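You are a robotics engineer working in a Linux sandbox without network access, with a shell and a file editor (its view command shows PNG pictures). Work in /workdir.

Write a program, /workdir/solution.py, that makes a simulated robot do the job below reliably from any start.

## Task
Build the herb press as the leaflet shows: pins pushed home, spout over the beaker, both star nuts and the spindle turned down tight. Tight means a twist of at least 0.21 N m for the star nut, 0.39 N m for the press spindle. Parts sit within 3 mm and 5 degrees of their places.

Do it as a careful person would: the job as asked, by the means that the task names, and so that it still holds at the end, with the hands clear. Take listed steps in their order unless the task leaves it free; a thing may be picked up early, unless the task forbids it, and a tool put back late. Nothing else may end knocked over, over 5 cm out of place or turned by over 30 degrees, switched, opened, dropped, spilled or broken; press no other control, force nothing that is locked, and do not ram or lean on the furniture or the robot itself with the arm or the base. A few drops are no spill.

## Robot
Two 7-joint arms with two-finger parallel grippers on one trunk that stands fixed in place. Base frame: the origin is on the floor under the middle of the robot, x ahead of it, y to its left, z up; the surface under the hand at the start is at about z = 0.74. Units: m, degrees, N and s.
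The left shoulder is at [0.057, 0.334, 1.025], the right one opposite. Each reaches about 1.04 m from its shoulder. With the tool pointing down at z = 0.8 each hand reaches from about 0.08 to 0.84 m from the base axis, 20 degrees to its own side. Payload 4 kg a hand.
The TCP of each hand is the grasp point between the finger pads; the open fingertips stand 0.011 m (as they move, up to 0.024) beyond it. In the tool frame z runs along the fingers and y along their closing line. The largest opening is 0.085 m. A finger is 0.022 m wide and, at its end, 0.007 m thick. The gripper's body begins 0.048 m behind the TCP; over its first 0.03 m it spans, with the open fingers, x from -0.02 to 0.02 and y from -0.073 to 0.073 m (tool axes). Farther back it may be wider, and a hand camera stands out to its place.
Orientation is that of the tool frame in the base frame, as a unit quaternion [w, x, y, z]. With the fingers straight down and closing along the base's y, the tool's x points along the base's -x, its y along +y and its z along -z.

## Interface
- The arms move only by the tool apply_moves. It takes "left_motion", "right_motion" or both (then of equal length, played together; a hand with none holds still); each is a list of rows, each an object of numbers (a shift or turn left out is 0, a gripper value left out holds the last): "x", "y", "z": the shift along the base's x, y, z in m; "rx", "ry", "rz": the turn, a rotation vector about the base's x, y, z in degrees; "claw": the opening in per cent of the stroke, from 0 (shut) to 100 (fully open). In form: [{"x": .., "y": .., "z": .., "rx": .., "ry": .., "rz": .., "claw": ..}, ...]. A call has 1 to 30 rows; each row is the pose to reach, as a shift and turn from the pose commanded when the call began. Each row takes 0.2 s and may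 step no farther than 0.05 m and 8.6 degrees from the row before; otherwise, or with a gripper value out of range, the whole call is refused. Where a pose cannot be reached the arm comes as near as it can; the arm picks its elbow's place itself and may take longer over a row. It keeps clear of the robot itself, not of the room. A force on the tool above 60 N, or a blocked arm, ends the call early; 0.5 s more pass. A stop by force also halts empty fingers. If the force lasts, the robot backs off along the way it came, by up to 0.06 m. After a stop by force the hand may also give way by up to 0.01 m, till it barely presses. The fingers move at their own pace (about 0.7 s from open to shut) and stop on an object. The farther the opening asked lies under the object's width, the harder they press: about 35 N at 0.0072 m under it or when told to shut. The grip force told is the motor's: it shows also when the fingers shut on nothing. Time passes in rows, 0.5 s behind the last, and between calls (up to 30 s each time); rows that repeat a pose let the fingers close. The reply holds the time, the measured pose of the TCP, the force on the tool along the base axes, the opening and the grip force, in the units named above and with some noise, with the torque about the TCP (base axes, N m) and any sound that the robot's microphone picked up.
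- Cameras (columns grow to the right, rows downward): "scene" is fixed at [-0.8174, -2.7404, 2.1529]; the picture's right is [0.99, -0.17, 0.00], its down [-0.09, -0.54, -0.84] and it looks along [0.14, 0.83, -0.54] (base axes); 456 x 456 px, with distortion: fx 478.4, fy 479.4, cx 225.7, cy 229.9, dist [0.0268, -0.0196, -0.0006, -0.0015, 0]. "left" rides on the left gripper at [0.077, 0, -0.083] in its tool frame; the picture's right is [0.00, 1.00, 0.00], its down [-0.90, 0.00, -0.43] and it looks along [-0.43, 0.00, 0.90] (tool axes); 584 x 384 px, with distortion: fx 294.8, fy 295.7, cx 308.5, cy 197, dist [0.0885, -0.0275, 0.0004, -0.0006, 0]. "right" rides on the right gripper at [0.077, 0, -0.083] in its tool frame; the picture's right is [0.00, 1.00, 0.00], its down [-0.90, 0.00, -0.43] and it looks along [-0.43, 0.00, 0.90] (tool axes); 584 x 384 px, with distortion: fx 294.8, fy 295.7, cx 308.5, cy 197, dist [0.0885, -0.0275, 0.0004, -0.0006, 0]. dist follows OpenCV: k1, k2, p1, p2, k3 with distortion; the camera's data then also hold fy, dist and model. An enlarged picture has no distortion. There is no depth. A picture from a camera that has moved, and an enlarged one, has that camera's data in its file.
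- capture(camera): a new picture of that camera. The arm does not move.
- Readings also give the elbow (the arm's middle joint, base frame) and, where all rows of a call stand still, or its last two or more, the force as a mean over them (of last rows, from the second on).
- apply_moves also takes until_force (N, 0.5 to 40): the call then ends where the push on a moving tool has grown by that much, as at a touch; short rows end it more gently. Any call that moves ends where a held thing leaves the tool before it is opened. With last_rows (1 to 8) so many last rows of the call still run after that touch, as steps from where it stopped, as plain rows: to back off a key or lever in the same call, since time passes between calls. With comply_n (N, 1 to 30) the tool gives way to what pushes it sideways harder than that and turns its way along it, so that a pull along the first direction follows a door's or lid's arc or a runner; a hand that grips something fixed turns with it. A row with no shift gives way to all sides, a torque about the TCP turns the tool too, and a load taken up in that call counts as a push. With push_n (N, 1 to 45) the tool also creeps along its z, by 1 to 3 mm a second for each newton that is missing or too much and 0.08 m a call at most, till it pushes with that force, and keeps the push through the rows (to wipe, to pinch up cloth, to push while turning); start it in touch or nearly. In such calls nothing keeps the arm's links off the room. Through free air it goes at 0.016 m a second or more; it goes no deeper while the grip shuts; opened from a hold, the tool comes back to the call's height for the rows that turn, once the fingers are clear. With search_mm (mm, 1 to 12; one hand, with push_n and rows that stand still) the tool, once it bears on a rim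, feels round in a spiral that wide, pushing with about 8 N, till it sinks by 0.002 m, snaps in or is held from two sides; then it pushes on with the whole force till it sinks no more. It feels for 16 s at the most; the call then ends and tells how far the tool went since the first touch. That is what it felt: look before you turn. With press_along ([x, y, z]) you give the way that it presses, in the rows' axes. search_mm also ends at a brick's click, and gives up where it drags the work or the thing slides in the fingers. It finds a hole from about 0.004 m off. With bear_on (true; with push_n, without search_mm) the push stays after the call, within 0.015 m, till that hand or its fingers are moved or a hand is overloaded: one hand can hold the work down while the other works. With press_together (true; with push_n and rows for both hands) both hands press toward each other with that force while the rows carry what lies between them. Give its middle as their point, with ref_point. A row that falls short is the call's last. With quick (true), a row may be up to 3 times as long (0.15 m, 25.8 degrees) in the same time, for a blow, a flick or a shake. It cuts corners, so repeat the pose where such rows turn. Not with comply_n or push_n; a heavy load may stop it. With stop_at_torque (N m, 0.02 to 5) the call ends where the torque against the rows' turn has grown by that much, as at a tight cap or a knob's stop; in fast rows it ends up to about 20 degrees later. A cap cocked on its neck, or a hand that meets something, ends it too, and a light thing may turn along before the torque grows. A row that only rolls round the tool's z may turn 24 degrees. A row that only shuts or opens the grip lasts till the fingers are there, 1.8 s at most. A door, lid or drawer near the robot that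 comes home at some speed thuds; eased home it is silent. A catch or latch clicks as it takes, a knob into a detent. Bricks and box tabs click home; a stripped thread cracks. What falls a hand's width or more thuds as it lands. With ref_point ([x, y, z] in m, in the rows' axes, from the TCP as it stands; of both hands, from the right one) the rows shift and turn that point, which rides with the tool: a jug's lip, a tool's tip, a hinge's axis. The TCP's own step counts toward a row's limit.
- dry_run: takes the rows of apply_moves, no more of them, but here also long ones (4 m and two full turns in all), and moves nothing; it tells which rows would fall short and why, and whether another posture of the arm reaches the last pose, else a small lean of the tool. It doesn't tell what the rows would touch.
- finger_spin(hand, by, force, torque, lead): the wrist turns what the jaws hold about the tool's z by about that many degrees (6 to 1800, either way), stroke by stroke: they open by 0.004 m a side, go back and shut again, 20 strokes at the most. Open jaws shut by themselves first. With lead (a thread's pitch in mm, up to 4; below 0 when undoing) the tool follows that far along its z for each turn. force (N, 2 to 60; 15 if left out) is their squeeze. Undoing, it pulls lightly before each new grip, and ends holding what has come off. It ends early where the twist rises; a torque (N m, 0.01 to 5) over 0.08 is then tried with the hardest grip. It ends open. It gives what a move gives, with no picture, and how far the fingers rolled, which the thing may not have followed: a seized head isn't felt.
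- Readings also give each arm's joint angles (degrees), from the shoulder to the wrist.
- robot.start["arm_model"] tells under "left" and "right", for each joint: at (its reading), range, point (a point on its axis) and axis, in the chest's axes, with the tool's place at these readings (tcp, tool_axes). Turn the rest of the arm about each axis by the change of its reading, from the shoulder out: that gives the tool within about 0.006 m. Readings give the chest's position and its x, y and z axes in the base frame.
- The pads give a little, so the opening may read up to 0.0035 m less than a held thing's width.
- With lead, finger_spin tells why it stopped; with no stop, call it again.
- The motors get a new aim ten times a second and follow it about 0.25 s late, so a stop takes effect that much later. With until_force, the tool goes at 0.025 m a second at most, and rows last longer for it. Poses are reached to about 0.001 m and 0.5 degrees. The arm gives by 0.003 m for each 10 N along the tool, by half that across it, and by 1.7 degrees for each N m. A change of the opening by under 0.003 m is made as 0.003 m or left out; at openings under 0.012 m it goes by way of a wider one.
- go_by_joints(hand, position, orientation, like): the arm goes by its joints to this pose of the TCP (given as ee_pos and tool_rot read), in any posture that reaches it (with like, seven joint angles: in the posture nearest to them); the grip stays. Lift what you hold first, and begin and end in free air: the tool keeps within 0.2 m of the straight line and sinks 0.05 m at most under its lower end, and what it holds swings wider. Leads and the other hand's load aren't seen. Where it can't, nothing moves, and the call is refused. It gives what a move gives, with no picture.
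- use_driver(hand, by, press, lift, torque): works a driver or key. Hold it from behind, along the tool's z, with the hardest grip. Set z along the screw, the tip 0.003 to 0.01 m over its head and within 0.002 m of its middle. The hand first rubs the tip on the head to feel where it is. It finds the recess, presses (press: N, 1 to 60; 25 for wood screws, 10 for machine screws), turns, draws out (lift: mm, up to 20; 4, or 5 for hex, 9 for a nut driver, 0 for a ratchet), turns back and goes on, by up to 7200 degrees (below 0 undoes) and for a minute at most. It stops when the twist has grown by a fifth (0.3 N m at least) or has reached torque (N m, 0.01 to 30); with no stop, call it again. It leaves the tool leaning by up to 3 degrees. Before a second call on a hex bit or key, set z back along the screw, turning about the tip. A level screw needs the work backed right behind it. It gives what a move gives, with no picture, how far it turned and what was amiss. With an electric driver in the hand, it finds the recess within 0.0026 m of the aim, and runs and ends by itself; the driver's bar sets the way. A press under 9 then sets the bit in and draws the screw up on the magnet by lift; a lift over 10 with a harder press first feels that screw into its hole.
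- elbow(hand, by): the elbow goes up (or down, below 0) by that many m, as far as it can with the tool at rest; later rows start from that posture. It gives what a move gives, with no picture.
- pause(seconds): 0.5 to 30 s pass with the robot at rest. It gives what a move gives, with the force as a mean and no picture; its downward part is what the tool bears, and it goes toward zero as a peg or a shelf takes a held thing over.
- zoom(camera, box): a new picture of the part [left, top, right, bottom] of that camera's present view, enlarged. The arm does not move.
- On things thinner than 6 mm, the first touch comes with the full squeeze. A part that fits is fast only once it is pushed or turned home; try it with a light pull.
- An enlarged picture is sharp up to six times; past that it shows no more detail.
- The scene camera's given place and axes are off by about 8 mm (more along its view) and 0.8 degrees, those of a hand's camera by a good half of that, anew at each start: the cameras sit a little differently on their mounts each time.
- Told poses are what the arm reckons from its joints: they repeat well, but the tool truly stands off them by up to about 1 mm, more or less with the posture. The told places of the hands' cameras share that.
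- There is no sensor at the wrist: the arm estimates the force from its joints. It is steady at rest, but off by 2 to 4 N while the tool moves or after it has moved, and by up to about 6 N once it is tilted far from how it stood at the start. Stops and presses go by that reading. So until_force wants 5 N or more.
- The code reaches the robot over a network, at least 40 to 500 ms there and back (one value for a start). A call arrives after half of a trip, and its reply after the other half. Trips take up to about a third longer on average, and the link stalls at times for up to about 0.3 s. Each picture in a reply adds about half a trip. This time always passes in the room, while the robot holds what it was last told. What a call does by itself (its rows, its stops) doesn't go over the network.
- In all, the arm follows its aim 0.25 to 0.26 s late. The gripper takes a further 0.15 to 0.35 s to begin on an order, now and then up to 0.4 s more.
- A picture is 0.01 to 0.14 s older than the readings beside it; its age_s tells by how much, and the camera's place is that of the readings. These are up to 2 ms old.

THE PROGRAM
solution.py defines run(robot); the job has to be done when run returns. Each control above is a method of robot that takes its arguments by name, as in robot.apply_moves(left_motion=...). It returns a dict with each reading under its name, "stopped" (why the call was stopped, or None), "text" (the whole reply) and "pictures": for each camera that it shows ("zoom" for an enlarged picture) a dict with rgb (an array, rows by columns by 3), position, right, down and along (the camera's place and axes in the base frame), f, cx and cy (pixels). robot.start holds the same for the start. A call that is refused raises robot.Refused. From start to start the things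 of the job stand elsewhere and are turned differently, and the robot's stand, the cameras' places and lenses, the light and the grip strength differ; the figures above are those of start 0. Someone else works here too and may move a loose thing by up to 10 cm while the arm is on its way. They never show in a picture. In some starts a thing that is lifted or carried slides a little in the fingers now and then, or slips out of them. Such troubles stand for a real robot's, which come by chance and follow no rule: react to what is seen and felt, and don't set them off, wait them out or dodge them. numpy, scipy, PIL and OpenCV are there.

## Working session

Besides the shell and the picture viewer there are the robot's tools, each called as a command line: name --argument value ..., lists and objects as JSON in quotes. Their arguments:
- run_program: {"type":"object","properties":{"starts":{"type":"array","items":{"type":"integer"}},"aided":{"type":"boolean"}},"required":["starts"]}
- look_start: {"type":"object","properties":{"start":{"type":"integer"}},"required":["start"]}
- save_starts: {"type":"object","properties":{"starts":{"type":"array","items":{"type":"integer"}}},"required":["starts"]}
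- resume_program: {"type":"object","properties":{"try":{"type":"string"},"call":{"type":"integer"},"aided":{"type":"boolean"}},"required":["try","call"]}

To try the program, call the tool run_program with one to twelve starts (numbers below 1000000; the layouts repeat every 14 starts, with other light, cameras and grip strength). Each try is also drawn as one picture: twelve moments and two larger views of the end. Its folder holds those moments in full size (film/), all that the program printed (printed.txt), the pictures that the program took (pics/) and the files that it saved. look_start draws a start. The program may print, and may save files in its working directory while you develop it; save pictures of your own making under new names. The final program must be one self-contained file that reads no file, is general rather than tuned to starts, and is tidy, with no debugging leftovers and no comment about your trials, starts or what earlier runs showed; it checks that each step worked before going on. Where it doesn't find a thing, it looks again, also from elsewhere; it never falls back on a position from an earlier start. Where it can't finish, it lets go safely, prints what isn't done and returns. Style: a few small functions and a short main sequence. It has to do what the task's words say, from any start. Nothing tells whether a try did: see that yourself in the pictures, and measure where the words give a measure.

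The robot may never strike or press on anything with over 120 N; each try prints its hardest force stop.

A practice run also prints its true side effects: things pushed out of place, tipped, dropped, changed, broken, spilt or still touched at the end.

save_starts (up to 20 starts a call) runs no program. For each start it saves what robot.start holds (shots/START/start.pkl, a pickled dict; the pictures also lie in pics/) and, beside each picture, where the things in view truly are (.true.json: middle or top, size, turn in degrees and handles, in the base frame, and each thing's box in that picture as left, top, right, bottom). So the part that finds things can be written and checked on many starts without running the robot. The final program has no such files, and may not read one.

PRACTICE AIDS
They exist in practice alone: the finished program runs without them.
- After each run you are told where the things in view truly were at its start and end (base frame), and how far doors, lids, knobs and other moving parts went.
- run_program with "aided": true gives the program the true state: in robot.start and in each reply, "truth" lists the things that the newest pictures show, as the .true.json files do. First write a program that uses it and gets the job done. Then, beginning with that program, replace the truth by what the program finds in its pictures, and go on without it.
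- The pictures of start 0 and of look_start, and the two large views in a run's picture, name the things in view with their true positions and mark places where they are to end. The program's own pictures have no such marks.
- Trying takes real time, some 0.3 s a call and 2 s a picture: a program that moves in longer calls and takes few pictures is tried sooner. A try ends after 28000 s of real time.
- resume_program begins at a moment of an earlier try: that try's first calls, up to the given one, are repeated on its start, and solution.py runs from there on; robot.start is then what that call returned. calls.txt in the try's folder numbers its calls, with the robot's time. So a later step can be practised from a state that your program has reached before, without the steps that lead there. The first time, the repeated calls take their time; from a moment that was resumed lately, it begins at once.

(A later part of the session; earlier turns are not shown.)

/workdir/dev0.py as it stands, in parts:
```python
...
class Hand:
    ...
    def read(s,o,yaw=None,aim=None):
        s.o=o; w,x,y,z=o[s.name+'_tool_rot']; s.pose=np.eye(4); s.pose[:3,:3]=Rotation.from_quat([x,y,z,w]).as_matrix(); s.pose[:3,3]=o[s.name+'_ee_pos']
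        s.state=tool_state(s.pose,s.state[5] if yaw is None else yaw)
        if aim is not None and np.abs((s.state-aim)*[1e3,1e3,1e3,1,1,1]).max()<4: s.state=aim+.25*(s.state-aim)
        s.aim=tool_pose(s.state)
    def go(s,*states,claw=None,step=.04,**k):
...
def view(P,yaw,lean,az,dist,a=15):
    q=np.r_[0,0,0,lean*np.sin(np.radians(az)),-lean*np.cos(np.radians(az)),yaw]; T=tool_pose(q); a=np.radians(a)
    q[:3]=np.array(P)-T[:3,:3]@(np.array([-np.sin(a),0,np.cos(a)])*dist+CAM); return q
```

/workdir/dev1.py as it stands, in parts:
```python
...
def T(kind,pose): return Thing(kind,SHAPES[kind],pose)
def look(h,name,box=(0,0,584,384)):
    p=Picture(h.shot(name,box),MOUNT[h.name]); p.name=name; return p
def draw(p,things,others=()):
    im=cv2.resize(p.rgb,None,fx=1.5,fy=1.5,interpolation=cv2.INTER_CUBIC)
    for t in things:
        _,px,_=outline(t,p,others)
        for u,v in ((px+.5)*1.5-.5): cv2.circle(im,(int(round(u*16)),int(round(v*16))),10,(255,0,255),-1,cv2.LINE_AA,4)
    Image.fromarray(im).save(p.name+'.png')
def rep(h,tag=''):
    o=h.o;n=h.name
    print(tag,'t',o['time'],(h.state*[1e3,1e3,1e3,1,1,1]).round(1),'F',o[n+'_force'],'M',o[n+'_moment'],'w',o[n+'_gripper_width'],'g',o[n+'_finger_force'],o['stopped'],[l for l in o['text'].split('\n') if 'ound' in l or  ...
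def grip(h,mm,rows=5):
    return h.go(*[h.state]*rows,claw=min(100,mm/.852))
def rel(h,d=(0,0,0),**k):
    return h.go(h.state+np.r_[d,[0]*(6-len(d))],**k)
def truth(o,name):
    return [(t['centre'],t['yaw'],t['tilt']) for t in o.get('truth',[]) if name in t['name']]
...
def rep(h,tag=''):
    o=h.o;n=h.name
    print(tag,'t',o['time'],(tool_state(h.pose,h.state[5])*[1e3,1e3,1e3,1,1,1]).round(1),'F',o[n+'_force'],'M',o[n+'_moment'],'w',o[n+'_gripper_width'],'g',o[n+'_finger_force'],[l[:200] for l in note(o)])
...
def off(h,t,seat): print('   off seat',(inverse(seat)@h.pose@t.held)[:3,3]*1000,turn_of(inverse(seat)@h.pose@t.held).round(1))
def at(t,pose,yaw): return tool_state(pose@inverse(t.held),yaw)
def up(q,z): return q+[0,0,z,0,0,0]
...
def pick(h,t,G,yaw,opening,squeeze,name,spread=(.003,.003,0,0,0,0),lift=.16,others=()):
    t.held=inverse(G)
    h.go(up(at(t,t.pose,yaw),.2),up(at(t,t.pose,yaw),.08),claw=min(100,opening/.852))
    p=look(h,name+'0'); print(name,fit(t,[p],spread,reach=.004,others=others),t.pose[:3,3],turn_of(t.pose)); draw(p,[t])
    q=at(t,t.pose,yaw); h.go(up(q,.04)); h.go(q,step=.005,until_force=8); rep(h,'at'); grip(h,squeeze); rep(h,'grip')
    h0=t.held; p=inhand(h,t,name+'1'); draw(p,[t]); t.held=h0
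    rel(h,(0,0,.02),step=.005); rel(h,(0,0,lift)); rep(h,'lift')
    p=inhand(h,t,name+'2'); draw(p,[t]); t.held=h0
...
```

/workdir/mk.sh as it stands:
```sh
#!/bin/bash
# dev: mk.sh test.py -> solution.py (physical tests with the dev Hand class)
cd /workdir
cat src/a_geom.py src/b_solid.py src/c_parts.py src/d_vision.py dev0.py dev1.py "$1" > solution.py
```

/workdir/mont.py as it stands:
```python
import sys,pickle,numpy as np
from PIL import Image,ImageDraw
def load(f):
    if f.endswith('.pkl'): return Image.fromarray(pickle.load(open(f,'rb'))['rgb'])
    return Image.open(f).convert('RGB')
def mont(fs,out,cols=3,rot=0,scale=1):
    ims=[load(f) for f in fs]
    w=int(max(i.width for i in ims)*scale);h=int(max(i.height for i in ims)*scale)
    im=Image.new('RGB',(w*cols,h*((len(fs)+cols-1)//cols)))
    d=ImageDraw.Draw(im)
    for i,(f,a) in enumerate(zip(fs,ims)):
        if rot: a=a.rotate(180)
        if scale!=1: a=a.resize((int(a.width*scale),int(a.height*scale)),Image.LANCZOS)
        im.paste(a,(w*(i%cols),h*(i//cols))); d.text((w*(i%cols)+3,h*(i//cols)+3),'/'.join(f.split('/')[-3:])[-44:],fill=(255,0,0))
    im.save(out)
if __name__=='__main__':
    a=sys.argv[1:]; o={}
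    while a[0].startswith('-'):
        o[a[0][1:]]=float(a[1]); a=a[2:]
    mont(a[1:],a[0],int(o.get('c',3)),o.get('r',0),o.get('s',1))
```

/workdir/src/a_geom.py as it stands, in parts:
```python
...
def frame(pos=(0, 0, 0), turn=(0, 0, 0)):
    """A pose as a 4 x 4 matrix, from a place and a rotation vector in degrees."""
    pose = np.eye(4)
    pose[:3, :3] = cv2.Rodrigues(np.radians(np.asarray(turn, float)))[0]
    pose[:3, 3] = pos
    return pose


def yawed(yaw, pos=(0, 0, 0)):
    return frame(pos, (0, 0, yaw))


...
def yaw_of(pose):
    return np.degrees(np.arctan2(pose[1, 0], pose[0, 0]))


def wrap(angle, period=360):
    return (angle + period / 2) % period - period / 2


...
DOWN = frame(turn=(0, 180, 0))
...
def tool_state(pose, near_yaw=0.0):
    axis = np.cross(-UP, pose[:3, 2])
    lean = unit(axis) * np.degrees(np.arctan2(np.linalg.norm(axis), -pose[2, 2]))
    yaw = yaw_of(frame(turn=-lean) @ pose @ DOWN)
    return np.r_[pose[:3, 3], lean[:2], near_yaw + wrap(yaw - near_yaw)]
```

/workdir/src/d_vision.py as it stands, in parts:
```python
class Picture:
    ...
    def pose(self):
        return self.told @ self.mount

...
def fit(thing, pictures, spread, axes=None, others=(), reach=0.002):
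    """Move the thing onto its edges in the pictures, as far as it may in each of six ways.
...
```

resume_program --try "014_start0" --call 184 --aided true

```text
start 0: the program ran to its end; ended at 517 s after 9 calls; force stops 0; side effects: none; picture: runs/015_start0/film.png
truly, at the start (base frame, m): steel upright middle [0.653, 0.509, 0.838], turned -81.0 degrees; locking pin middle [0.478, -0.28, 0.757], turned -109.0 degrees; steel upright middle [0.662, 0.455, 0.838], turned -81.0 degrees; locking pin middle [0.46, -0.333, 0.757], turned -109.0 degrees; small beaker middle [0.415, -0.012, 0.765], turned 7.0 degrees; juice pan middle [0.591, -0.12, 0.756], turned -95.0 degrees; perforated basket middle [0.611, -0.25, 0.775], turned 106.0 degrees; pressure plate middle [0.438, -0.144, 0.756], turned -110.0 degrees; press crossbar middle [0.374, 0.134, 0.748], turned -102.0 degrees; star nut middle [0.599, 0.266, 0.75], turned -150.0 degrees; star nut middle [0.773, 0.265, 0.75], turned 130.0 degrees; press spindle middle [0.502, 0.419, 0.751], turned -108.0 degrees; drilled rest middle [0.666, 0.425, 0.76], turned -81.0 degrees; herb press base middle [0.565, 0.1, 0.774], turned -90.0 degrees; pin cradle middle [0.464, -0.305, 0.749], turned -109.0 degrees
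truly, at the end (base frame, m): steel upright middle [0.616, 0.185, 0.841], turned -92.0 degrees; locking pin middle [0.604, 0.185, 0.774], turned -91.0 degrees; steel upright middle [0.615, 0.025, 0.841], turned -90.0 degrees; locking pin middle [0.603, 0.025, 0.774], turned -90.0 degrees; small beaker middle [0.526, 0.106, 0.776], turned 9.0 degrees; juice pan middle [0.598, 0.105, 0.816], turned -90.0 degrees; perforated basket middle [0.615, 0.105, 0.846], turned 107.0 degrees; pressure plate middle [0.614, 0.105, 0.882], turned -109.0 degrees; press crossbar middle [0.616, 0.104, 0.912], turned -90.0 degrees; star nut middle [0.616, 0.184, 0.932], turned 140.0 degrees; star nut middle [0.773, 0.265, 0.75], turned 130.0 degrees; press spindle middle [0.502, 0.42, 0.751], turned -108.0 degrees; herb press base middle [0.583, 0.105, 0.774], turned -90.0 degrees; leaflet middle [0.85, 0.012, 0.873], turned -86.0 degrees; drilled rest middle [0.666, 0.425, 0.76], turned -81.0 degrees; pin cradle middle [0.464, -0.305, 0.749], turned -109.0 degrees
open t 383.7 [615.5 185.7 965.6   0.   -0.   90. ] F [0.5, 0.1, 1.4] M [0.15, 0.15, -0.08] w 0.0436 g 0.0 []
[([0.615, 0.185, 0.937], -120.0, 0), ([0.773, 0.265, 0.75], 130.0, 0)]
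lower t 386.8 [615.9 186.5 955.6   0.   -0.   90. ] F [0.3, 0.2, 0.8] M [0.04, -0.05, 0.0] w 0.0436 g 0.3 []
finger_spin t 449.1 [614.9 185.5 954.2   0.6  -0.6  89.4] F [-0.1, -0.8, -0.3] M [0.26, 0.02, -0.21] w 0.0488 g 0.0 ['fingers rolled: 720.0', 'strokes: 6']
time: 449.1
left_ee_pos: [0.6149, 0.1855, 0.9542]
left_tool_rot: [0.007, -0.703, 0.711, 0.0]
left_force: [-0.1, -0.8, -0.3]
left_mean force: [0.04, -0.88, -0.31]
left_moment: [0.26, 0.02, -0.21]
left_gripper_width: 0.0488
left_finger_force: 0.0
left_joint angles: [6.0, 41.1, -18.0, 65.5, 12.9, 74.8, 67.6]
left_elbow: [0.334, 0.3069, 1.3431]
right_ee_pos: [0.4002, -0.42, 1.0976]
right_tool_rot: [0.001, 0.501, 0.865, 0.001]
right_force: [-0.7, 0.9, -1.4]
right_mean force: [-0.68, 0.89, -1.42]
right_moment: [-0.17, -0.12, -0.01]
right_gripper_width: 0.038
right_finger_force: 0.0
right_joint angles: [-61.7, 10.9, -56.2, 90.0, 9.0, 84.0, 124.9]
right_elbow: [0.0879, -0.3989, 1.439]
chest position: [-0.0001, 0.0, 1.0248]
chest axes: [[1.0, 0.0, 0.0], [0.0, 1.0, 0.0], [0.0, 0.0, 1.0]]
fingers rolled: 720.0
strokes: 6
[([0.615, 0.185, 0.935], -120.0, 0), ([0.773, 0.265, 0.75], 130.0, 0)]
finger_spin t 515.3 [614.4 182.7 952.5   0.4  -0.4 -10.7] F [0.4, -0.3, 1.2] M [0.2, 0.19, -0.12] w 0.0488 g 0.1 ['fingers rolled: 820.0', 'strokes: 6']
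time: 515.3
left_ee_pos: [0.6144, 0.1827, 0.9525]
left_tool_rot: [0.003, 0.093, 0.996, 0.004]
left_force: [0.4, -0.3, 1.2]
left_mean force: [0.4, -0.22, 1.16]
left_moment: [0.2, 0.19, -0.12]
left_gripper_width: 0.0488
left_finger_force: 0.1
left_joint angles: [-3.9, 46.0, -41.4, 64.9, 29.6, 78.7, 156.9]
left_elbow: [0.3589, 0.357, 1.3201]
right_ee_pos: [0.4002, -0.42, 1.0976]
right_tool_rot: [0.001, 0.501, 0.865, 0.001]
right_force: [1.1, 0.3, -2.2]
right_mean force: [1.02, 0.29, -2.27]
right_moment: [-0.15, 0.2, -0.05]
right_gripper_width: 0.038
right_finger_force: 0.0
right_joint angles: [-61.7, 10.8, -56.1, 90.0, 9.0, 84.0, 124.9]
right_elbow: [0.0879, -0.3989, 1.439]
chest position: [-0.0001, 0.0, 1.0248]
chest axes: [[1.0, 0.0, 0.0], [0.0, 1.0, 0.0], [0.0, 0.0, 1.0]]
fingers rolled: 820.0
strokes: 6
[([0.616, 0.184, 0.932], 140.0, 0), ([0.773, 0.265, 0.75], 130.0, 0)]
```

```bash
cd /workdir; tail -3 runs/015_start0/calls.txt; cat > t/9.py <<'EOF'
def run(robot):
    L,R=Hand(robot,'left'),Hand(robot,'right'); L.read(robot.start,0)
    print([k for k in robot.start], robot.start['stopped'])
    rel(L,(0,0,0,0,0,100)); grip(L,0); rep(L,'grip')
    for i in range(16):
        L.go(L.state+[0,0,0,0,0,-4],L.state+[0,0,0,0,0,-4],L.state+[0,0,0,0,0,-4]); rep(L,'turn')
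        if i%4==3: o=robot.capture(camera='left'); print(truth(o,'nut')[0],truth(o,'base'),truth(o,'crossbar'))
EOF
./mk.sh t/9.py
```

```text
191 515.3 s finger_spin
192 515.7 s capture
193 516.3 s zoom
```

resume_program --try "015_start0" --call 191 --aided true

```text
start 0: the program ran to its end; ended at 549 s after 22 calls; force stops 0; side effects: press nut0 is still touched; picture: runs/016_start0/film.png
truly, at the start (base frame, m): steel upright middle [0.653, 0.509, 0.838], turned -81.0 degrees; locking pin middle [0.478, -0.28, 0.757], turned -109.0 degrees; steel upright middle [0.662, 0.455, 0.838], turned -81.0 degrees; locking pin middle [0.46, -0.333, 0.757], turned -109.0 degrees; small beaker middle [0.415, -0.012, 0.765], turned 7.0 degrees; juice pan middle [0.591, -0.12, 0.756], turned -95.0 degrees; perforated basket middle [0.611, -0.25, 0.775], turned 106.0 degrees; pressure plate middle [0.438, -0.144, 0.756], turned -110.0 degrees; press crossbar middle [0.374, 0.134, 0.748], turned -102.0 degrees; star nut middle [0.599, 0.266, 0.75], turned -150.0 degrees; star nut middle [0.773, 0.265, 0.75], turned 130.0 degrees; press spindle middle [0.502, 0.419, 0.751], turned -108.0 degrees; drilled rest middle [0.666, 0.425, 0.76], turned -81.0 degrees; herb press base middle [0.565, 0.1, 0.774], turned -90.0 degrees; pin cradle middle [0.464, -0.305, 0.749], turned -109.0 degrees
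truly, at the end (base frame, m): steel upright middle [0.616, 0.185, 0.841], turned -91.0 degrees; locking pin middle [0.604, 0.185, 0.774], turned -92.0 degrees; steel upright middle [0.615, 0.025, 0.841], turned -90.0 degrees; locking pin middle [0.603, 0.025, 0.774], turned -90.0 degrees; small beaker middle [0.526, 0.106, 0.776], turned 9.0 degrees; juice pan middle [0.598, 0.105, 0.816], turned -90.0 degrees; perforated basket middle [0.615, 0.105, 0.846], turned 107.0 degrees; pressure plate middle [0.614, 0.105, 0.882], turned -109.0 degrees; press crossbar middle [0.616, 0.104, 0.912], turned -90.0 degrees; star nut middle [0.616, 0.184, 0.932], turned 87.0 degrees; press spindle middle [0.502, 0.42, 0.751], turned -108.0 degrees; herb press base middle [0.583, 0.105, 0.774], turned -90.0 degrees; leaflet middle [0.85, 0.012, 0.873], turned -86.0 degrees; drilled rest middle [0.666, 0.425, 0.76], turned -81.0 degrees; pin cradle middle [0.464, -0.305, 0.749], turned -109.0 degrees
ight_moment', 'right_gripper_width', 'right_finger_force', 'right_joint angles', 'right_elbow', 'chest position', 'chest axes', 'fingers rolled', 'strokes', 'truth', 'pictures', 'arm_model'] None
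grip t 521.3 [614.7 182.7 952.4   0.5  -0.   89.4] F [-0.3, -0.5, 1.0] M [0.09, -0.04, -0.21] w 0.0308 g 34.5 []
turn t 522.8 [614.8 182.4 952.4   0.4  -0.1  85.7] F [0.3, -0.1, 0.1] M [0.0, 0.03, -0.25] w 0.0288 g 34.8 []
turn t 524.4 [614.7 182.5 952.4   0.4  -0.1  81.4] F [-0.4, 0.4, 0.7] M [0.06, 0.0, -0.16] w 0.0288 g 34.7 []
turn t 525.9 [614.7 182.5 952.4   0.4  -0.1  77.5] F [-0.3, 0.4, 0.8] M [0.13, 0.04, -0.14] w 0.0288 g 34.7 []
turn t 527.5 [614.7 182.5 952.4   0.4  -0.1  73.7] F [-0.2, 0.6, 0.7] M [0.09, 0.02, -0.03] w 0.0288 g 35.1 []
([0.615, 0.185, 0.932], 135.0, 0) [([0.583, 0.105, 0.774], -90.0, 0)] [([0.615, 0.104, 0.912], -90.0, 0)]
turn t 529.6 [614.6 182.5 952.4   0.4  -0.2  69.5] F [0.3, 0.5, 0.5] M [0.12, -0.04, -0.09] w 0.0288 g 35.2 []
turn t 531.2 [614.6 182.6 952.4   0.4  -0.   65.6] F [-0.3, 0.4, 0.7] M [0.04, -0.05, -0.08] w 0.0288 g 34.9 []
turn t 532.8 [614.6 182.7 952.4   0.4  -0.2  61.6] F [-0.7, 0.3, 1.8] M [0.05, -0.09, -0.01] w 0.0288 g 34.7 []
turn t 534.3 [614.5 182.7 952.3   0.4  -0.2  57.6] F [-0.2, 0.8, 1.6] M [0.12, 0.09, -0.02] w 0.0288 g 34.3 []
([0.616, 0.185, 0.932], 119.0, 0) [([0.583, 0.105, 0.774], -90.0, 0)] [([0.616, 0.104, 0.912], -90.0, 0)]
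turn t 536.5 [614.4 182.8 952.3   0.3  -0.1  53.6] F [0.9, 0.7, 1.0] M [0.11, 0.23, -0.03] w 0.0288 g 34.7 []
turn t 538.0 [614.3 182.9 952.3   0.3  -0.1  49.3] F [0.2, 0.1, 1.4] M [0.12, 0.03, 0.01] w 0.0288 g 35.1 []
turn t 539.6 [614.2 183.  952.3   0.3  -0.1  45.5] F [0.1, -0.1, 1.0] M [0.16, 0.01, 0.03] w 0.0288 g 34.8 []
turn t 541.1 [614.1 183.  952.3   0.3  -0.1  41.5] F [-0.3, 0.1, 0.8] M [0.12, 0.0, -0.03] w 0.0288 g 35.0 []
([0.616, 0.185, 0.932], 102.0, 0) [([0.583, 0.105, 0.774], -90.0, 0)] [([0.616, 0.104, 0.912], -90.0, 0)]
turn t 543.3 [614.1 183.1 952.3   0.3  -0.1  37.7] F [0.9, 0.1, 0.8] M [0.07, 0.17, -0.04] w 0.0288 g 34.5 []
turn t 544.8 [614.4 182.7 952.3   0.4  -0.1  33.8] F [0.0, 0.7, 0.1] M [0.12, 0.03, -0.1] w 0.0288 g 34.4 []
turn t 546.4 [614.4 182.9 952.3   0.4  -0.   29.5] F [0.0, 0.7, 0.7] M [-0.04, 0.06, -0.23] w 0.0288 g 33.9 []
turn t 547.9 [614.3 182.9 952.3   0.5  -0.   25.8] F [-0.5, 0.4, 0.1] M [0.0, -0.07, -0.15] w 0.0288 g 35.2 []
([0.616, 0.184, 0.932], 87.0, 0) [([0.583, 0.105, 0.774], -90.0, 0)] [([0.616, 0.104, 0.912], -90.0, 0)]
```

```bash
cd /workdir; tail -1 runs/016_start0/calls.txt; cat > t/10.py <<'EOF'
def run(robot):
    L,R=Hand(robot,'left'),Hand(robot,'right'); L.read(robot.start,0)
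    for k in range(8):
        grip(L,44,3); L.go(L.state+[0,0,0,0,0,120]); grip(L,0,4); rep(L,'grip')
        o=L.go(L.state+[0,0,-.00125/3,0,0,-120],stop_at_torque=.4); rep(L,'stroke')
        c=robot.capture(camera='left'); print(truth(c,'nut')[0])
        if o['stopped']: break
    for i in range(14):
        L.go(L.state+[0,0,0,0,0,-2],L.state+[0,0,0,0,0,-2],L.state+[0,0,0,0,0,-2]); rep(L,'turn')
        if i%4==3: o=robot.capture(camera='left'); print(truth(o,'nut')[0],truth(o,'base'),truth(o,'crossbar'))
EOF
./mk.sh t/10.py
```

```text
213 548.3 s capture
```

resume_program --try "016_start0" --call 213 --aided true

```text
start 0: the program ran to its end; ended at 638 s after 42 calls; force stops 0; side effects: press nut0 is still touched; picture: runs/017_start0/film.png
truly, at the start (base frame, m): steel upright middle [0.653, 0.509, 0.838], turned -81.0 degrees; locking pin middle [0.478, -0.28, 0.757], turned -109.0 degrees; steel upright middle [0.662, 0.455, 0.838], turned -81.0 degrees; locking pin middle [0.46, -0.333, 0.757], turned -109.0 degrees; small beaker middle [0.415, -0.012, 0.765], turned 7.0 degrees; juice pan middle [0.591, -0.12, 0.756], turned -95.0 degrees; perforated basket middle [0.611, -0.25, 0.775], turned 106.0 degrees; pressure plate middle [0.438, -0.144, 0.756], turned -110.0 degrees; press crossbar middle [0.374, 0.134, 0.748], turned -102.0 degrees; star nut middle [0.599, 0.266, 0.75], turned -150.0 degrees; star nut middle [0.773, 0.265, 0.75], turned 130.0 degrees; press spindle middle [0.502, 0.419, 0.751], turned -108.0 degrees; drilled rest middle [0.666, 0.425, 0.76], turned -81.0 degrees; herb press base middle [0.565, 0.1, 0.774], turned -90.0 degrees; pin cradle middle [0.464, -0.305, 0.749], turned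 -109.0 degrees
truly, at the end (base frame, m): steel upright middle [0.616, 0.185, 0.841], turned -93.0 degrees; locking pin middle [0.604, 0.185, 0.774], turned -92.0 degrees; steel upright middle [0.614, 0.025, 0.841], turned -90.0 degrees; locking pin middle [0.603, 0.025, 0.774], turned -90.0 degrees; small beaker middle [0.526, 0.106, 0.776], turned 9.0 degrees; juice pan middle [0.598, 0.105, 0.816], turned -90.0 degrees; perforated basket middle [0.615, 0.105, 0.846], turned 107.0 degrees; pressure plate middle [0.614, 0.105, 0.882], turned -109.0 degrees; press crossbar middle [0.614, 0.105, 0.912], turned -91.0 degrees; star nut middle [0.616, 0.185, 0.93], turned -154.0 degrees; press spindle middle [0.502, 0.42, 0.751], turned -108.0 degrees; herb press base middle [0.583, 0.105, 0.774], turned -90.0 degrees; leaflet middle [0.85, 0.012, 0.873], turned -86.0 degrees; drilled rest middle [0.666, 0.425, 0.76], turned -81.0 degrees; pin cradle middle [0.464, -0.305, 0.749], turned -109.0 degrees
], 86.0, 0)
grip t 596.9 [614.2 183.  951.1   0.7  -0.6 145.4] F [-0.3, 0.4, 1.0] M [0.13, -0.09, -0.15] w 0.0288 g 34.9 []
stroke t 600.9 [613.8 182.3 950.8   0.4  -0.4  25.5] F [0.1, -0.6, 0.6] M [-0.14, 0.12, -0.17] w 0.0288 g 34.6 []
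([0.615, 0.183, 0.93], -33.0, 1)
grip t 609.7 [614.2 182.9 950.5   0.4  -0.1 145.6] F [0.3, 0.0, 1.0] M [0.15, 0.06, -0.04] w 0.0288 g 35.1 []
stroke t 613.6 [615.1 184.4 950.2   0.2  -0.2  41.6] F [-0.4, 3.4, 1.3] M [-0.17, 0.11, -0.21] w 0.0288 g 35.2 ['stopped in row 14 (left hand): the torque grew by the amount asked; the commanded pose is now the measured one']
([0.615, 0.185, 0.93], -137.0, 0)
turn t 616.6 [615.3 184.3 950.2   0.2  -0.2  40.2] F [0.3, 1.3, 0.5] M [-0.14, 0.04, -0.12] w 0.0288 g 35.2 []
turn t 618.0 [615.4 184.4 950.2   0.2  -0.2  39. ] F [-0.1, 2.3, 0.0] M [0.41, 0.04, 0.44] w 0.0288 g 34.5 []
turn t 619.5 [615.3 184.3 950.2   0.3  -0.3  37.3] F [0.3, 4.7, 0.0] M [-0.56, 0.09, 0.46] w 0.0288 g 34.6 []
turn t 621.0 [615.3 184.3 950.3   0.5  -0.3  35. ] F [0.4, 1.0, 0.5] M [-0.11, 0.11, 0.31] w 0.0288 g 34.5 []
([0.616, 0.185, 0.93], -144.0, 0) [([0.583, 0.105, 0.774], -90.0, 0)] [([0.615, 0.105, 0.912], -91.0, 0)]
turn t 623.1 [615.3 184.3 950.2   0.5  -0.3  33.4] F [0.1, 3.0, 1.0] M [-0.07, 0.11, 0.65] w 0.0288 g 34.4 []
turn t 624.6 [615.3 184.3 950.3   0.5  -0.3  31.3] F [-0.7, 0.2, 1.7] M [0.52, 0.03, 0.68] w 0.0288 g 34.9 []
turn t 626.2 [615.3 184.3 950.3   0.4  -0.4  29.4] F [-0.3, 0.2, 1.2] M [-0.16, 0.16, 0.48] w 0.0288 g 34.7 []
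turn t 627.7 [615.3 184.3 950.3   0.5  -0.5  27.5] F [0.0, 2.2, 1.2] M [0.32, 0.2, 0.75] w 0.0292 g 35.1 []
([0.616, 0.185, 0.93], -151.0, 0) [([0.583, 0.105, 0.774], -90.0, 0)] [([0.614, 0.105, 0.912], -91.0, 0)]
turn t 629.8 [615.1 184.2 950.3   0.5  -0.5  25.7] F [-0.4, 0.6, 0.8] M [0.28, 0.25, 0.65] w 0.0292 g 34.5 []
turn t 631.3 [615.3 184.3 950.3   0.6  -0.5  23.8] F [0.6, -0.1, 0.8] M [-0.24, 0.19, 0.69] w 0.0296 g 34.3 []
turn t 632.9 [615.6 184.3 950.4   0.5  -0.   21.5] F [0.8, 1.3, 0.1] M [0.01, 0.16, 0.55] w 0.03 g 34.6 []
turn t 634.5 [615.3 184.2 950.4   0.5  -0.   19.6] F [-1.0, -0.4, 0.4] M [0.45, 0.01, 0.65] w 0.0304 g 34.9 []
([0.616, 0.185, 0.93], -153.0, 0) [([0.583, 0.105, 0.774], -90.0, 0)] [([0.614, 0.105, 0.912], -91.0, 0)]
turn t 636.7 [615.6 184.3 950.5   0.5  -0.2  17.4] F [0.3, -0.3, 0.5] M [0.07, -0.11, 0.73] w 0.0308 g 35.2 []
turn t 638.2 [615.4 184.2 950.5   0.5  -0.3  15.5] F [-0.7, 0.3, 0.3] M [-0.12, 0.03, 0.59] w 0.0312 g 35.0 []
```

```bash
cd /workdir; tail -1 runs/017_start0/calls.txt; cat > t/11.py <<'EOF'
def run(robot):
    L,R=Hand(robot,'left'),Hand(robot,'right'); L.read(robot.start,0)
    grip(L,50,3); rel(L,(0,0,.07))
    bar=T('crossbar',yawed(0,(.615,.105,.904)))
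    ps=[]
    for i,(yaw,lean,az) in enumerate([(90,15,-20),(180,30,-20)]):
        L.go(view([.615,.105,.92],yaw,lean,az,.25,15)); ps.append(look(L,f'bar{i}',(100,0,500,270)))
    print(fit(bar,ps,[.002,.002,.001,0,0,1]),bar.pose[:3,3],yaw_of(bar.pose)); draw(ps[0],[bar])
    t=T('spindle',yawed(-18,(.472,.429,.753))@frame(turn=(0,-85,0))@frame((0,0,-.076)))
    G=frame((0,0,.037),(0,45,0))@yawed(180)@DOWN@frame((0,0,-.0205))
    G2=frame((0,0,.037),(0,45,0))@DOWN@frame((0,0,-.0205))
    for g in (G,G2): print(tool_state(t.pose@g,180),(t.pose@g)[:3,0])
    pick(L,t,G,162,40,0,'sp',spread=(.003,.003,.0005,2,2,3),lift=.25)
    seat=bar.pose@frame((0,0,.016)); q=at(t,seat@yawed(160),0); print(q)
    L.go(np.r_[L.state[:3],q[3:]],up(q,.05),up(q,.008)); p=look(L,'sp3'); t.pose=L.pose@t.held; draw(p,[t,bar],[t])
    L.go(up(q,-.02),step=.002,until_force=6); rep(L,'down'); off(L,t,seat@yawed(160)); p=look(L,'sp4'); print(truth(robot.capture(camera='left'),'spindle'))
    grip(L,36); p=look(L,'sp5'); print(truth(robot.capture(camera='left'),'spindle'))
    robot.pause(seconds=3);print(truth(robot.capture(camera='left'),'spindle'))
EOF
./mk.sh t/11.py
```

```text
255 638.2 s apply_moves
```

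resume_program --try "017_start0" --call 255 --aided true

```text
start 0: the program ran to its end; ended at 691 s after 26 calls; force stops 0; side effects: none; picture: runs/018_start0/film.png
truly, at the start (base frame, m): steel upright middle [0.653, 0.509, 0.838], turned -81.0 degrees; locking pin middle [0.478, -0.28, 0.757], turned -109.0 degrees; steel upright middle [0.662, 0.455, 0.838], turned -81.0 degrees; locking pin middle [0.46, -0.333, 0.757], turned -109.0 degrees; small beaker middle [0.415, -0.012, 0.765], turned 7.0 degrees; juice pan middle [0.591, -0.12, 0.756], turned -95.0 degrees; perforated basket middle [0.611, -0.25, 0.775], turned 106.0 degrees; pressure plate middle [0.438, -0.144, 0.756], turned -110.0 degrees; press crossbar middle [0.374, 0.134, 0.748], turned -102.0 degrees; star nut middle [0.599, 0.266, 0.75], turned -150.0 degrees; star nut middle [0.773, 0.265, 0.75], turned 130.0 degrees; press spindle middle [0.502, 0.419, 0.751], turned -108.0 degrees; drilled rest middle [0.666, 0.425, 0.76], turned -81.0 degrees; herb press base middle [0.565, 0.1, 0.774], turned -90.0 degrees; pin cradle middle [0.464, -0.305, 0.749], turned -109.0 degrees
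truly, at the end (base frame, m): steel upright middle [0.615, 0.185, 0.841], turned -92.0 degrees; steel upright middle [0.615, 0.025, 0.841], turned -90.0 degrees; locking pin middle [0.603, 0.025, 0.774], turned -90.0 degrees; small beaker middle [0.526, 0.106, 0.776], turned 9.0 degrees; juice pan middle [0.598, 0.105, 0.816], turned -90.0 degrees; perforated basket middle [0.615, 0.105, 0.846], turned 107.0 degrees; pressure plate middle [0.614, 0.105, 0.882], turned -109.0 degrees; press crossbar middle [0.615, 0.105, 0.912], turned -90.0 degrees; star nut middle [0.615, 0.185, 0.93], turned -153.0 degrees; star nut middle [0.773, 0.265, 0.75], turned 130.0 degrees; press spindle middle [0.614, 0.105, 0.955], turned 80.0 degrees; herb press base middle [0.583, 0.105, 0.774], turned -90.0 degrees; leaflet middle [0.85, 0.012, 0.873], turned -86.0 degrees; pin cradle middle [0.464, -0.305, 0.749], turned -109.0 degrees; drilled rest middle [0.666, 0.425, 0.76], turned -81.0 degrees
0.8764834 [0.6143 0.1058 0.9045] -0.4543258985257915
[  0.4964   0.4211   0.7653 -12.3607 -38.0423 162.    ] [ 0.7286 -0.2367  0.6428]
[  0.4964   0.4211   0.7653 -12.3607 -38.0423 342.    ] [-0.7286  0.2367 -0.6428]
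sp 0.52830034 [0.5433 0.4101 0.7463] [-12.404  -84.9583 -13.0282]
at t 659.6 [495.4 424.4 764.3 -11.4 -39.  163.3] F [-1.4, -0.4, 1.8] M [0.17, -0.08, 0.06] w 0.04 g 0.1 []
grip t 662.1 [495.4 424.8 765.6 -11.6 -39.1 163.6] F [-0.3, -0.4, 4.3] M [0.39, 0.09, 0.02] w 0.0156 g 34.9 []
sp1 share 0.48 slid [-1.9  -0.4   2.95] [ 0.   -2.49  0.  ]
lift t 667.2 [ 495.   423.8 1034.5  -11.4  -38.7  163.5] F [-0.2, 1.3, -1.5] M [-0.1, 0.14, -0.27] w 0.0156 g 34.3 []
sp2 share 0.5 slid [-2.06 -0.41  3.03] [-0.   -0.92  0.  ]
[  0.6007   0.1109   0.972  -15.7257 -42.1628 -20.4543]
down t 681.2 [601.5 110.  963.3 -15.7 -42.5 -20.5] F [0.0, -0.4, 1.1] M [0.25, 0.01, -0.16] w 0.0152 g 35.2 ["stopped in row 12 (left hand): the force on the tool changed by as much as was asked; the commanded pose now lies on the row's line, as far along as the tool got"]
   off seat [-1.3437  0.4018 -8.63  ] [-0.2  0.3  0. ]
[([0.615, 0.106, 0.955], 80.0, 0)]
[([0.614, 0.105, 0.955], 80.0, 0)]
[([0.614, 0.105, 0.955], 80.0, 0)]
```

```bash
cd /workdir; python3 mont.py -c 3 -s 0.75 v/a.png runs/018_start0/bar0.png runs/018_start0/sp{0,1,3}.png runs/018_start0/sp{4,5}.pkl; tail -2 runs/018_start0/calls.txt
```

```text
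280 689.8 s pause
281 690.2 s capture
```

View /workdir/v/a.png

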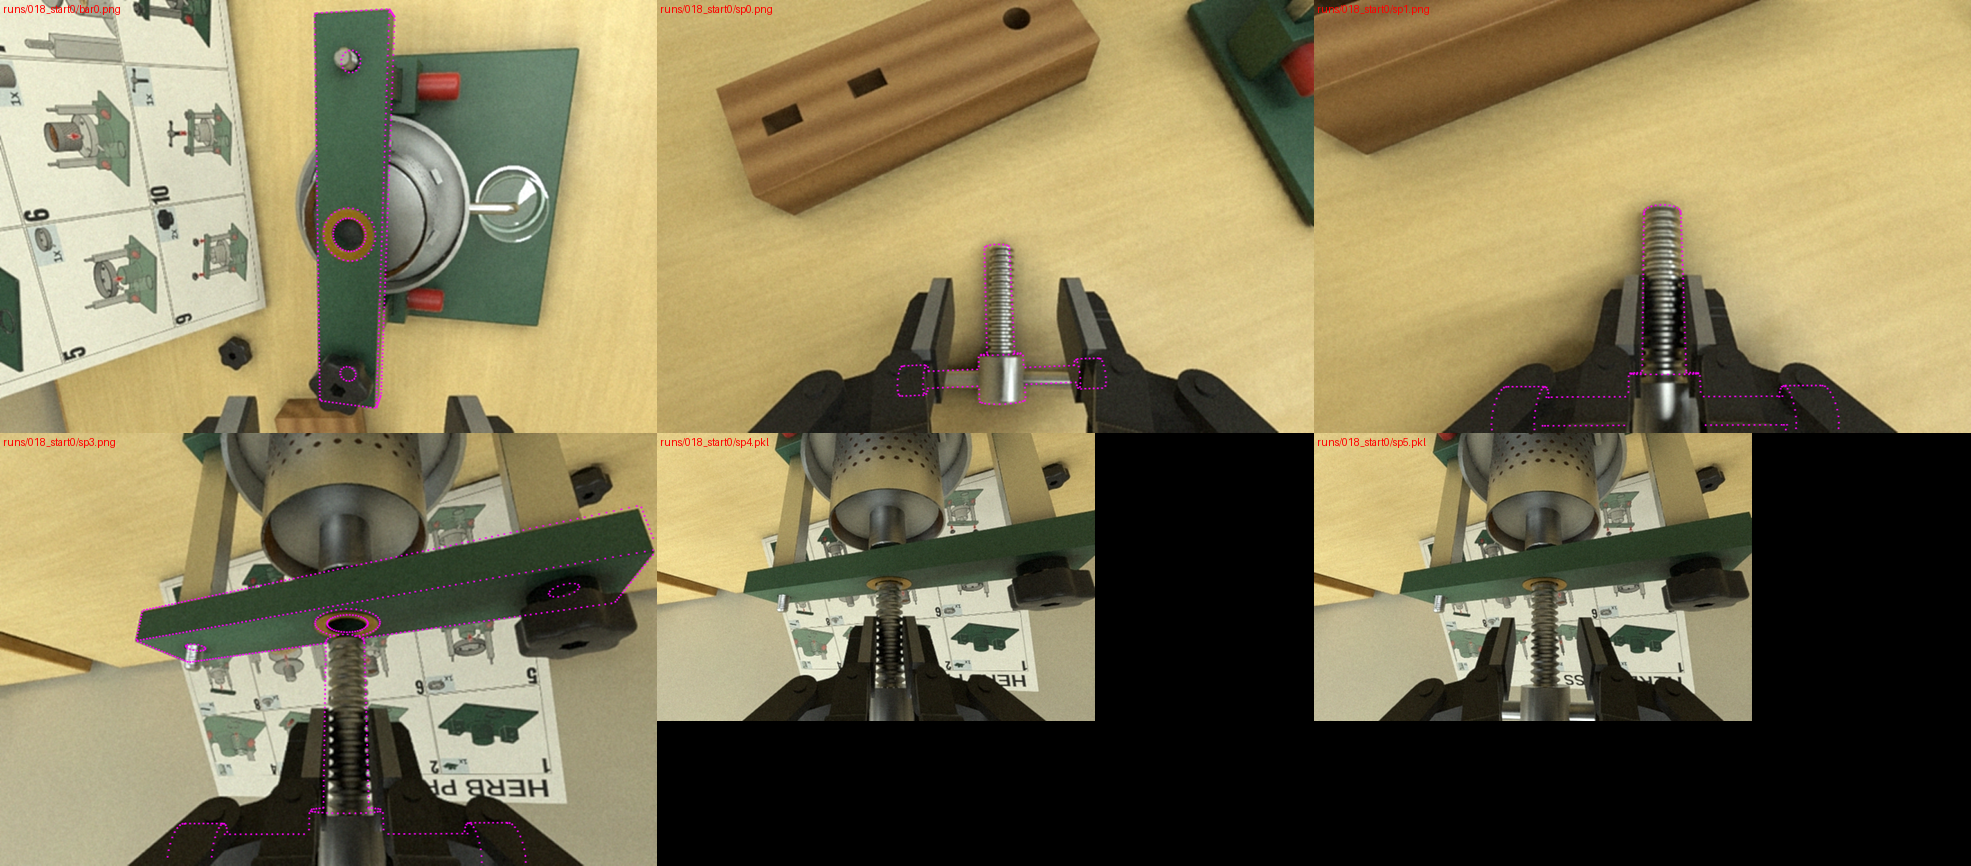

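```bash
cd /workdir; cat > t/12.py <<'EOF'
def run(robot):
    L,R=Hand(robot,'left'),Hand(robot,'right'); L.read(robot.start,0)
    rel(L,-L.pose[:3,2]*.07,step=.02)
    c=np.array([.6145,.1055]); z=.9865; bar=80.
    def q(z,yaw): return np.r_[c+[-.0013,.0006],z,-5,-11,yaw]
    for k in range(12):
        y0=bar-30+180*np.floor((280-(bar-30))/180)
        L.go(up(L.state,.0),np.r_[L.state[:2],z+.045,L.state[3:]],q(z+.045,y0),claw=50/.852)
        L.go(q(z+.0067,y0),step=.01)
        if k==0: look(L,'t0')
        o=L.go(q(z+.0047,y0-207),stop_at_torque=.3); rep(L,'stroke')
        turned=y0-L.state[5]-27; bar-=turned; z-=.004*turned/360
        print(truth(robot.capture(camera='left'),'spindle'),wrap(bar))
        if o['stopped']: break
        L.go(L.state+[0,0,0,0,0,27])
    for i in range(16):
        L.go(L.state+[0,0,0,0,0,-4],L.state+[0,0,0,0,0,-4],L.state+[0,0,0,0,0,-4]); rep(L,'turn')
        if i%4==3: o=robot.capture(camera='left'); print(truth(o,'spindle'),truth(o,'base'),truth(o,'plate'))
        if L.o['left_moment'][2]>1.1: break
    look(L,'t1')
EOF
./mk.sh t/12.py
```

```text
(no output)
```

resume_program --try "018_start0" --call 281 --aided true

```text
start 0: the program ran to its end; ended at 820 s after 57 calls; force stops 0; side effects: press spindle is still touched; picture: runs/019_start0/film.png
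truly, at the start (base frame, m): steel upright middle [0.653, 0.509, 0.838], turned -81.0 degrees; locking pin middle [0.478, -0.28, 0.757], turned -109.0 degrees; steel upright middle [0.662, 0.455, 0.838], turned -81.0 degrees; locking pin middle [0.46, -0.333, 0.757], turned -109.0 degrees; small beaker middle [0.415, -0.012, 0.765], turned 7.0 degrees; juice pan middle [0.591, -0.12, 0.756], turned -95.0 degrees; perforated basket middle [0.611, -0.25, 0.775], turned 106.0 degrees; pressure plate middle [0.438, -0.144, 0.756], turned -110.0 degrees; press crossbar middle [0.374, 0.134, 0.748], turned -102.0 degrees; star nut middle [0.599, 0.266, 0.75], turned -150.0 degrees; star nut middle [0.773, 0.265, 0.75], turned 130.0 degrees; press spindle middle [0.502, 0.419, 0.751], turned -108.0 degrees; drilled rest middle [0.666, 0.425, 0.76], turned -81.0 degrees; herb press base middle [0.565, 0.1, 0.774], turned -90.0 degrees; pin cradle middle [0.464, -0.305, 0.749], turned -109.0 degrees
truly, at the end (base frame, m): steel upright middle [0.615, 0.185, 0.841], turned -93.0 degrees; locking pin middle [0.604, 0.185, 0.774], turned -92.0 degrees; steel upright middle [0.614, 0.025, 0.841], turned -90.0 degrees; locking pin middle [0.603, 0.025, 0.774], turned -91.0 degrees; small beaker middle [0.526, 0.106, 0.776], turned 9.0 degrees; juice pan middle [0.598, 0.105, 0.816], turned -90.0 degrees; perforated basket middle [0.615, 0.105, 0.846], turned 107.0 degrees; pressure plate middle [0.614, 0.105, 0.882], turned -109.0 degrees; press crossbar middle [0.614, 0.105, 0.912], turned -91.0 degrees; star nut middle [0.615, 0.185, 0.93], turned -153.0 degrees; press spindle middle [0.614, 0.105, 0.95], turned -135.0 degrees; herb press base middle [0.583, 0.105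, 0.774], turned -90.0 degrees; leaflet middle [0.85, 0.012, 0.873], turned -86.0 degrees; pin cradle middle [0.464, -0.305, 0.749], turned -109.0 degrees; drilled rest middle [0.666, 0.425, 0.76], turned -81.0 degrees
w 0.05 g 1.1 []
[([0.614, 0.105, 0.951], 80.0, 0)] 79.73285205304057
stroke t 791.1 [613.1 104.9 984.   -5.2 -11.3  53.2] F [0.0, -0.2, 0.8] M [0.05, -0.01, -0.12] w 0.0496 g 0.0 ['stopped in row 3 (left hand): the torque grew by the amount asked; the commanded pose is now the measured one']
[([0.615, 0.105, 0.95], -72.0, 0)] -69.81834948961523
turn t 793.2 [613.7 105.7 984.4  -5.2 -11.2  49.6] F [0.2, 1.4, 0.9] M [0.2, -0.08, -0.05] w 0.0496 g 0.3 []
turn t 795.5 [613.4 106.6 984.1  -5.4 -11.6  45.6] F [2.6, -1.2, 2.4] M [0.34, 0.07, -0.03] w 0.05 g 0.8 []
turn t 797.0 [613.7 106.9 984.2  -5.  -11.5  41.4] F [0.8, 0.7, 1.0] M [0.12, 0.03, -0.11] w 0.05 g 0.9 []
turn t 798.5 [613.7 107.  984.4  -5.1 -11.3  37.3] F [0.2, -0.2, 1.7] M [0.23, -0.06, -0.06] w 0.05 g 1.1 []
[([0.614, 0.105, 0.95], -85.0, 0)] [([0.583, 0.105, 0.774], -90.0, 0)] [([0.614, 0.105, 0.882], -109.0, 0)]
turn t 800.5 [613.9 107.1 984.1  -5.  -11.6  33.6] F [1.1, -0.1, 2.3] M [0.17, -0.03, -0.02] w 0.05 g 1.0 []
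turn t 802.1 [613.8 106.9 984.   -5.2 -11.3  29.4] F [2.8, -0.5, 0.4] M [0.12, -0.03, 0.01] w 0.05 g 0.6 []
turn t 803.6 [613.8 106.9 984.4  -5.1 -11.3  25.6] F [2.4, -0.5, 1.3] M [0.18, 0.0, 0.09] w 0.05 g 0.8 []
turn t 805.1 [613.9 106.8 984.5  -5.3 -11.6  21.6] F [1.9, -0.2, 1.9] M [0.14, -0.01, 0.03] w 0.05 g 0.7 []
[([0.614, 0.105, 0.95], -101.0, 0)] [([0.583, 0.105, 0.774], -90.0, 0)] [([0.614, 0.105, 0.882], -109.0, 0)]
turn t 807.2 [614.1 106.8 984.9  -5.1 -11.6  17.6] F [2.5, -0.5, 2.3] M [0.12, 0.25, 0.01] w 0.05 g 0.3 []
turn t 808.8 [614.1 106.8 985.1  -5.3 -11.7  13.5] F [2.3, -0.7, 1.9] M [0.05, 0.05, 0.04] w 0.05 g 0.8 []
turn t 810.3 [614.1 106.6 985.3  -5.  -11.6   9.5] F [3.2, -0.6, 2.7] M [0.01, 0.16, 0.01] w 0.05 g 0.5 []
turn t 811.9 [614.  106.4 985.3  -5.3 -11.5   5.5] F [2.7, -0.8, 2.7] M [0.26, 0.07, -0.08] w 0.05 g 0.7 []
[([0.614, 0.105, 0.95], -118.0, 0)] [([0.583, 0.105, 0.774], -90.0, 0)] [([0.614, 0.105, 0.882], -109.0, 0)]
turn t 814.1 [613.5 105.8 985.1  -5.  -11.6   1.6] F [2.8, -0.7, 3.3] M [0.2, 0.1, -0.1] w 0.05 g 0.5 []
turn t 815.6 [613.5 105.8 985.3  -5.2 -11.5  -2.5] F [3.1, -2.0, 3.5] M [0.26, 0.11, 0.0] w 0.05 g 0.8 []
turn t 817.2 [613.3 105.6 985.4  -5.1 -11.6  -6.5] F [2.9, -1.6, 2.7] M [0.2, 0.18, -0.06] w 0.05 g 0.6 []
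turn t 818.7 [613.  105.3 984.5  -5.1 -11.3 -10.5] F [3.0, -2.5, 2.5] M [0.41, 0.21, 0.06] w 0.05 g 0.6 []
[([0.614, 0.105, 0.95], -135.0, 0)] [([0.583, 0.105, 0.774], -90.0, 0)] [([0.614, 0.105, 0.882], -109.0, 0)]
```

```bash
cd /workdir; head -14 runs/019_start0/printed.txt | cut -c1-220; python3 mont.py -c 2 -s 1.3 v/a.png runs/019_start0/t{0,1}.pkl; tail -2 runs/019_start0/calls.txt
```

```text
stroke t 713.8 [613.6 105.1 991.8  -5.  -10.8  22.8] F [-0.9, -0.6, 0.7] M [0.22, -0.04, -0.02] w 0.0496 g 0.5 []
[([0.615, 0.106, 0.954], -100.0, 0)] -100.15420561476552
stroke t 732.9 [613.8 105.6 989.6  -4.9 -11.2  22.8] F [0.9, 0.5, 0.0] M [0.15, 0.28, -0.16] w 0.05 g 1.5 []
[([0.615, 0.106, 0.953], 80.0, 0)] 79.84579438523451
stroke t 754.2 [614.1 105.7 987.1  -4.9 -10.8  23. ] F [0.6, -0.2, 0.7] M [0.14, 0.25, -0.09] w 0.05 g 0.8 []
[([0.615, 0.105, 0.952], -100.0, 0)] -100.0413082480689
stroke t 772.5 [613.8 105.8 986.1  -4.8 -10.9  22.7] F [2.3, 0.9, 2.2] M [-0.09, -0.11, -0.14] w 0.05 g 1.1 []
[([0.614, 0.105, 0.951], 80.0, 0)] 79.73285205304057
stroke t 791.1 [613.1 104.9 984.   -5.2 -11.3  53.2] F [0.0, -0.2, 0.8] M [0.05, -0.01, -0.12] w 0.0496 g 0.0 ['stopped in row 3 (left hand): the torque grew by the amount asked; the commanded pose is now the measured on
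[([0.615, 0.105, 0.95], -72.0, 0)] -69.81834948961523
turn t 793.2 [613.7 105.7 984.4  -5.2 -11.2  49.6] F [0.2, 1.4, 0.9] M [0.2, -0.08, -0.05] w 0.0496 g 0.3 []
turn t 795.5 [613.4 106.6 984.1  -5.4 -11.6  45.6] F [2.6, -1.2, 2.4] M [0.34, 0.07, -0.03] w 0.05 g 0.8 []
turn t 797.0 [613.7 106.9 984.2  -5.  -11.5  41.4] F [0.8, 0.7, 1.0] M [0.12, 0.03, -0.11] w 0.05 g 0.9 []
turn t 798.5 [613.7 107.  984.4  -5.1 -11.3  37.3] F [0.2, -0.2, 1.7] M [0.23, -0.06, -0.06] w 0.05 g 1.1 []
337 819.1 s capture
338 819.7 s zoom
```

View /workdir/v/a.png

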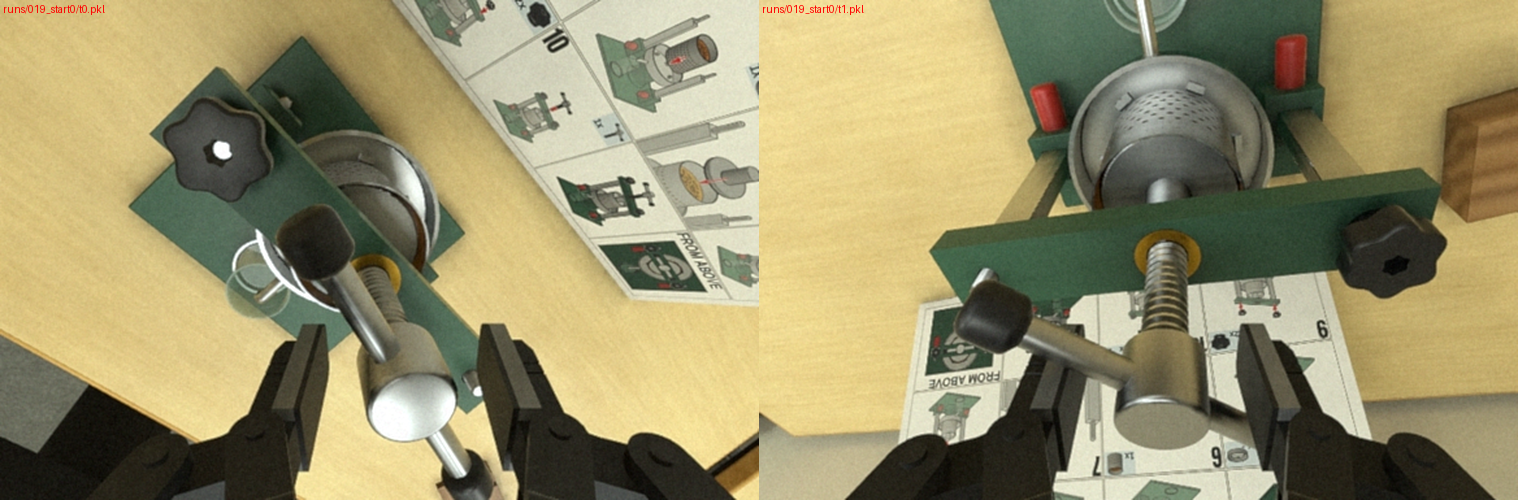

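```bash
cd /workdir; python3 - <<'EOF'
s=open('t/12.py').read()
s=s.replace("rel(L,-L.pose[:3,2]*.07,step=.02)","L.go(L.state+[0,0,0,0,0,27])").replace("z=.9865; bar=80.","z=.9815; bar=-135.").replace("stop_at_torque=.3","stop_at_torque=.5").replace("z-=.004","z-=.002").replace("range(12)","range(20)").replace("-4]","-2]").replace("[-.0013,.0006]","[-.0013,.0006]")
open('t/13.py','w').write(s)
EOF
./mk.sh t/13.py
```

```text
(no output)
```

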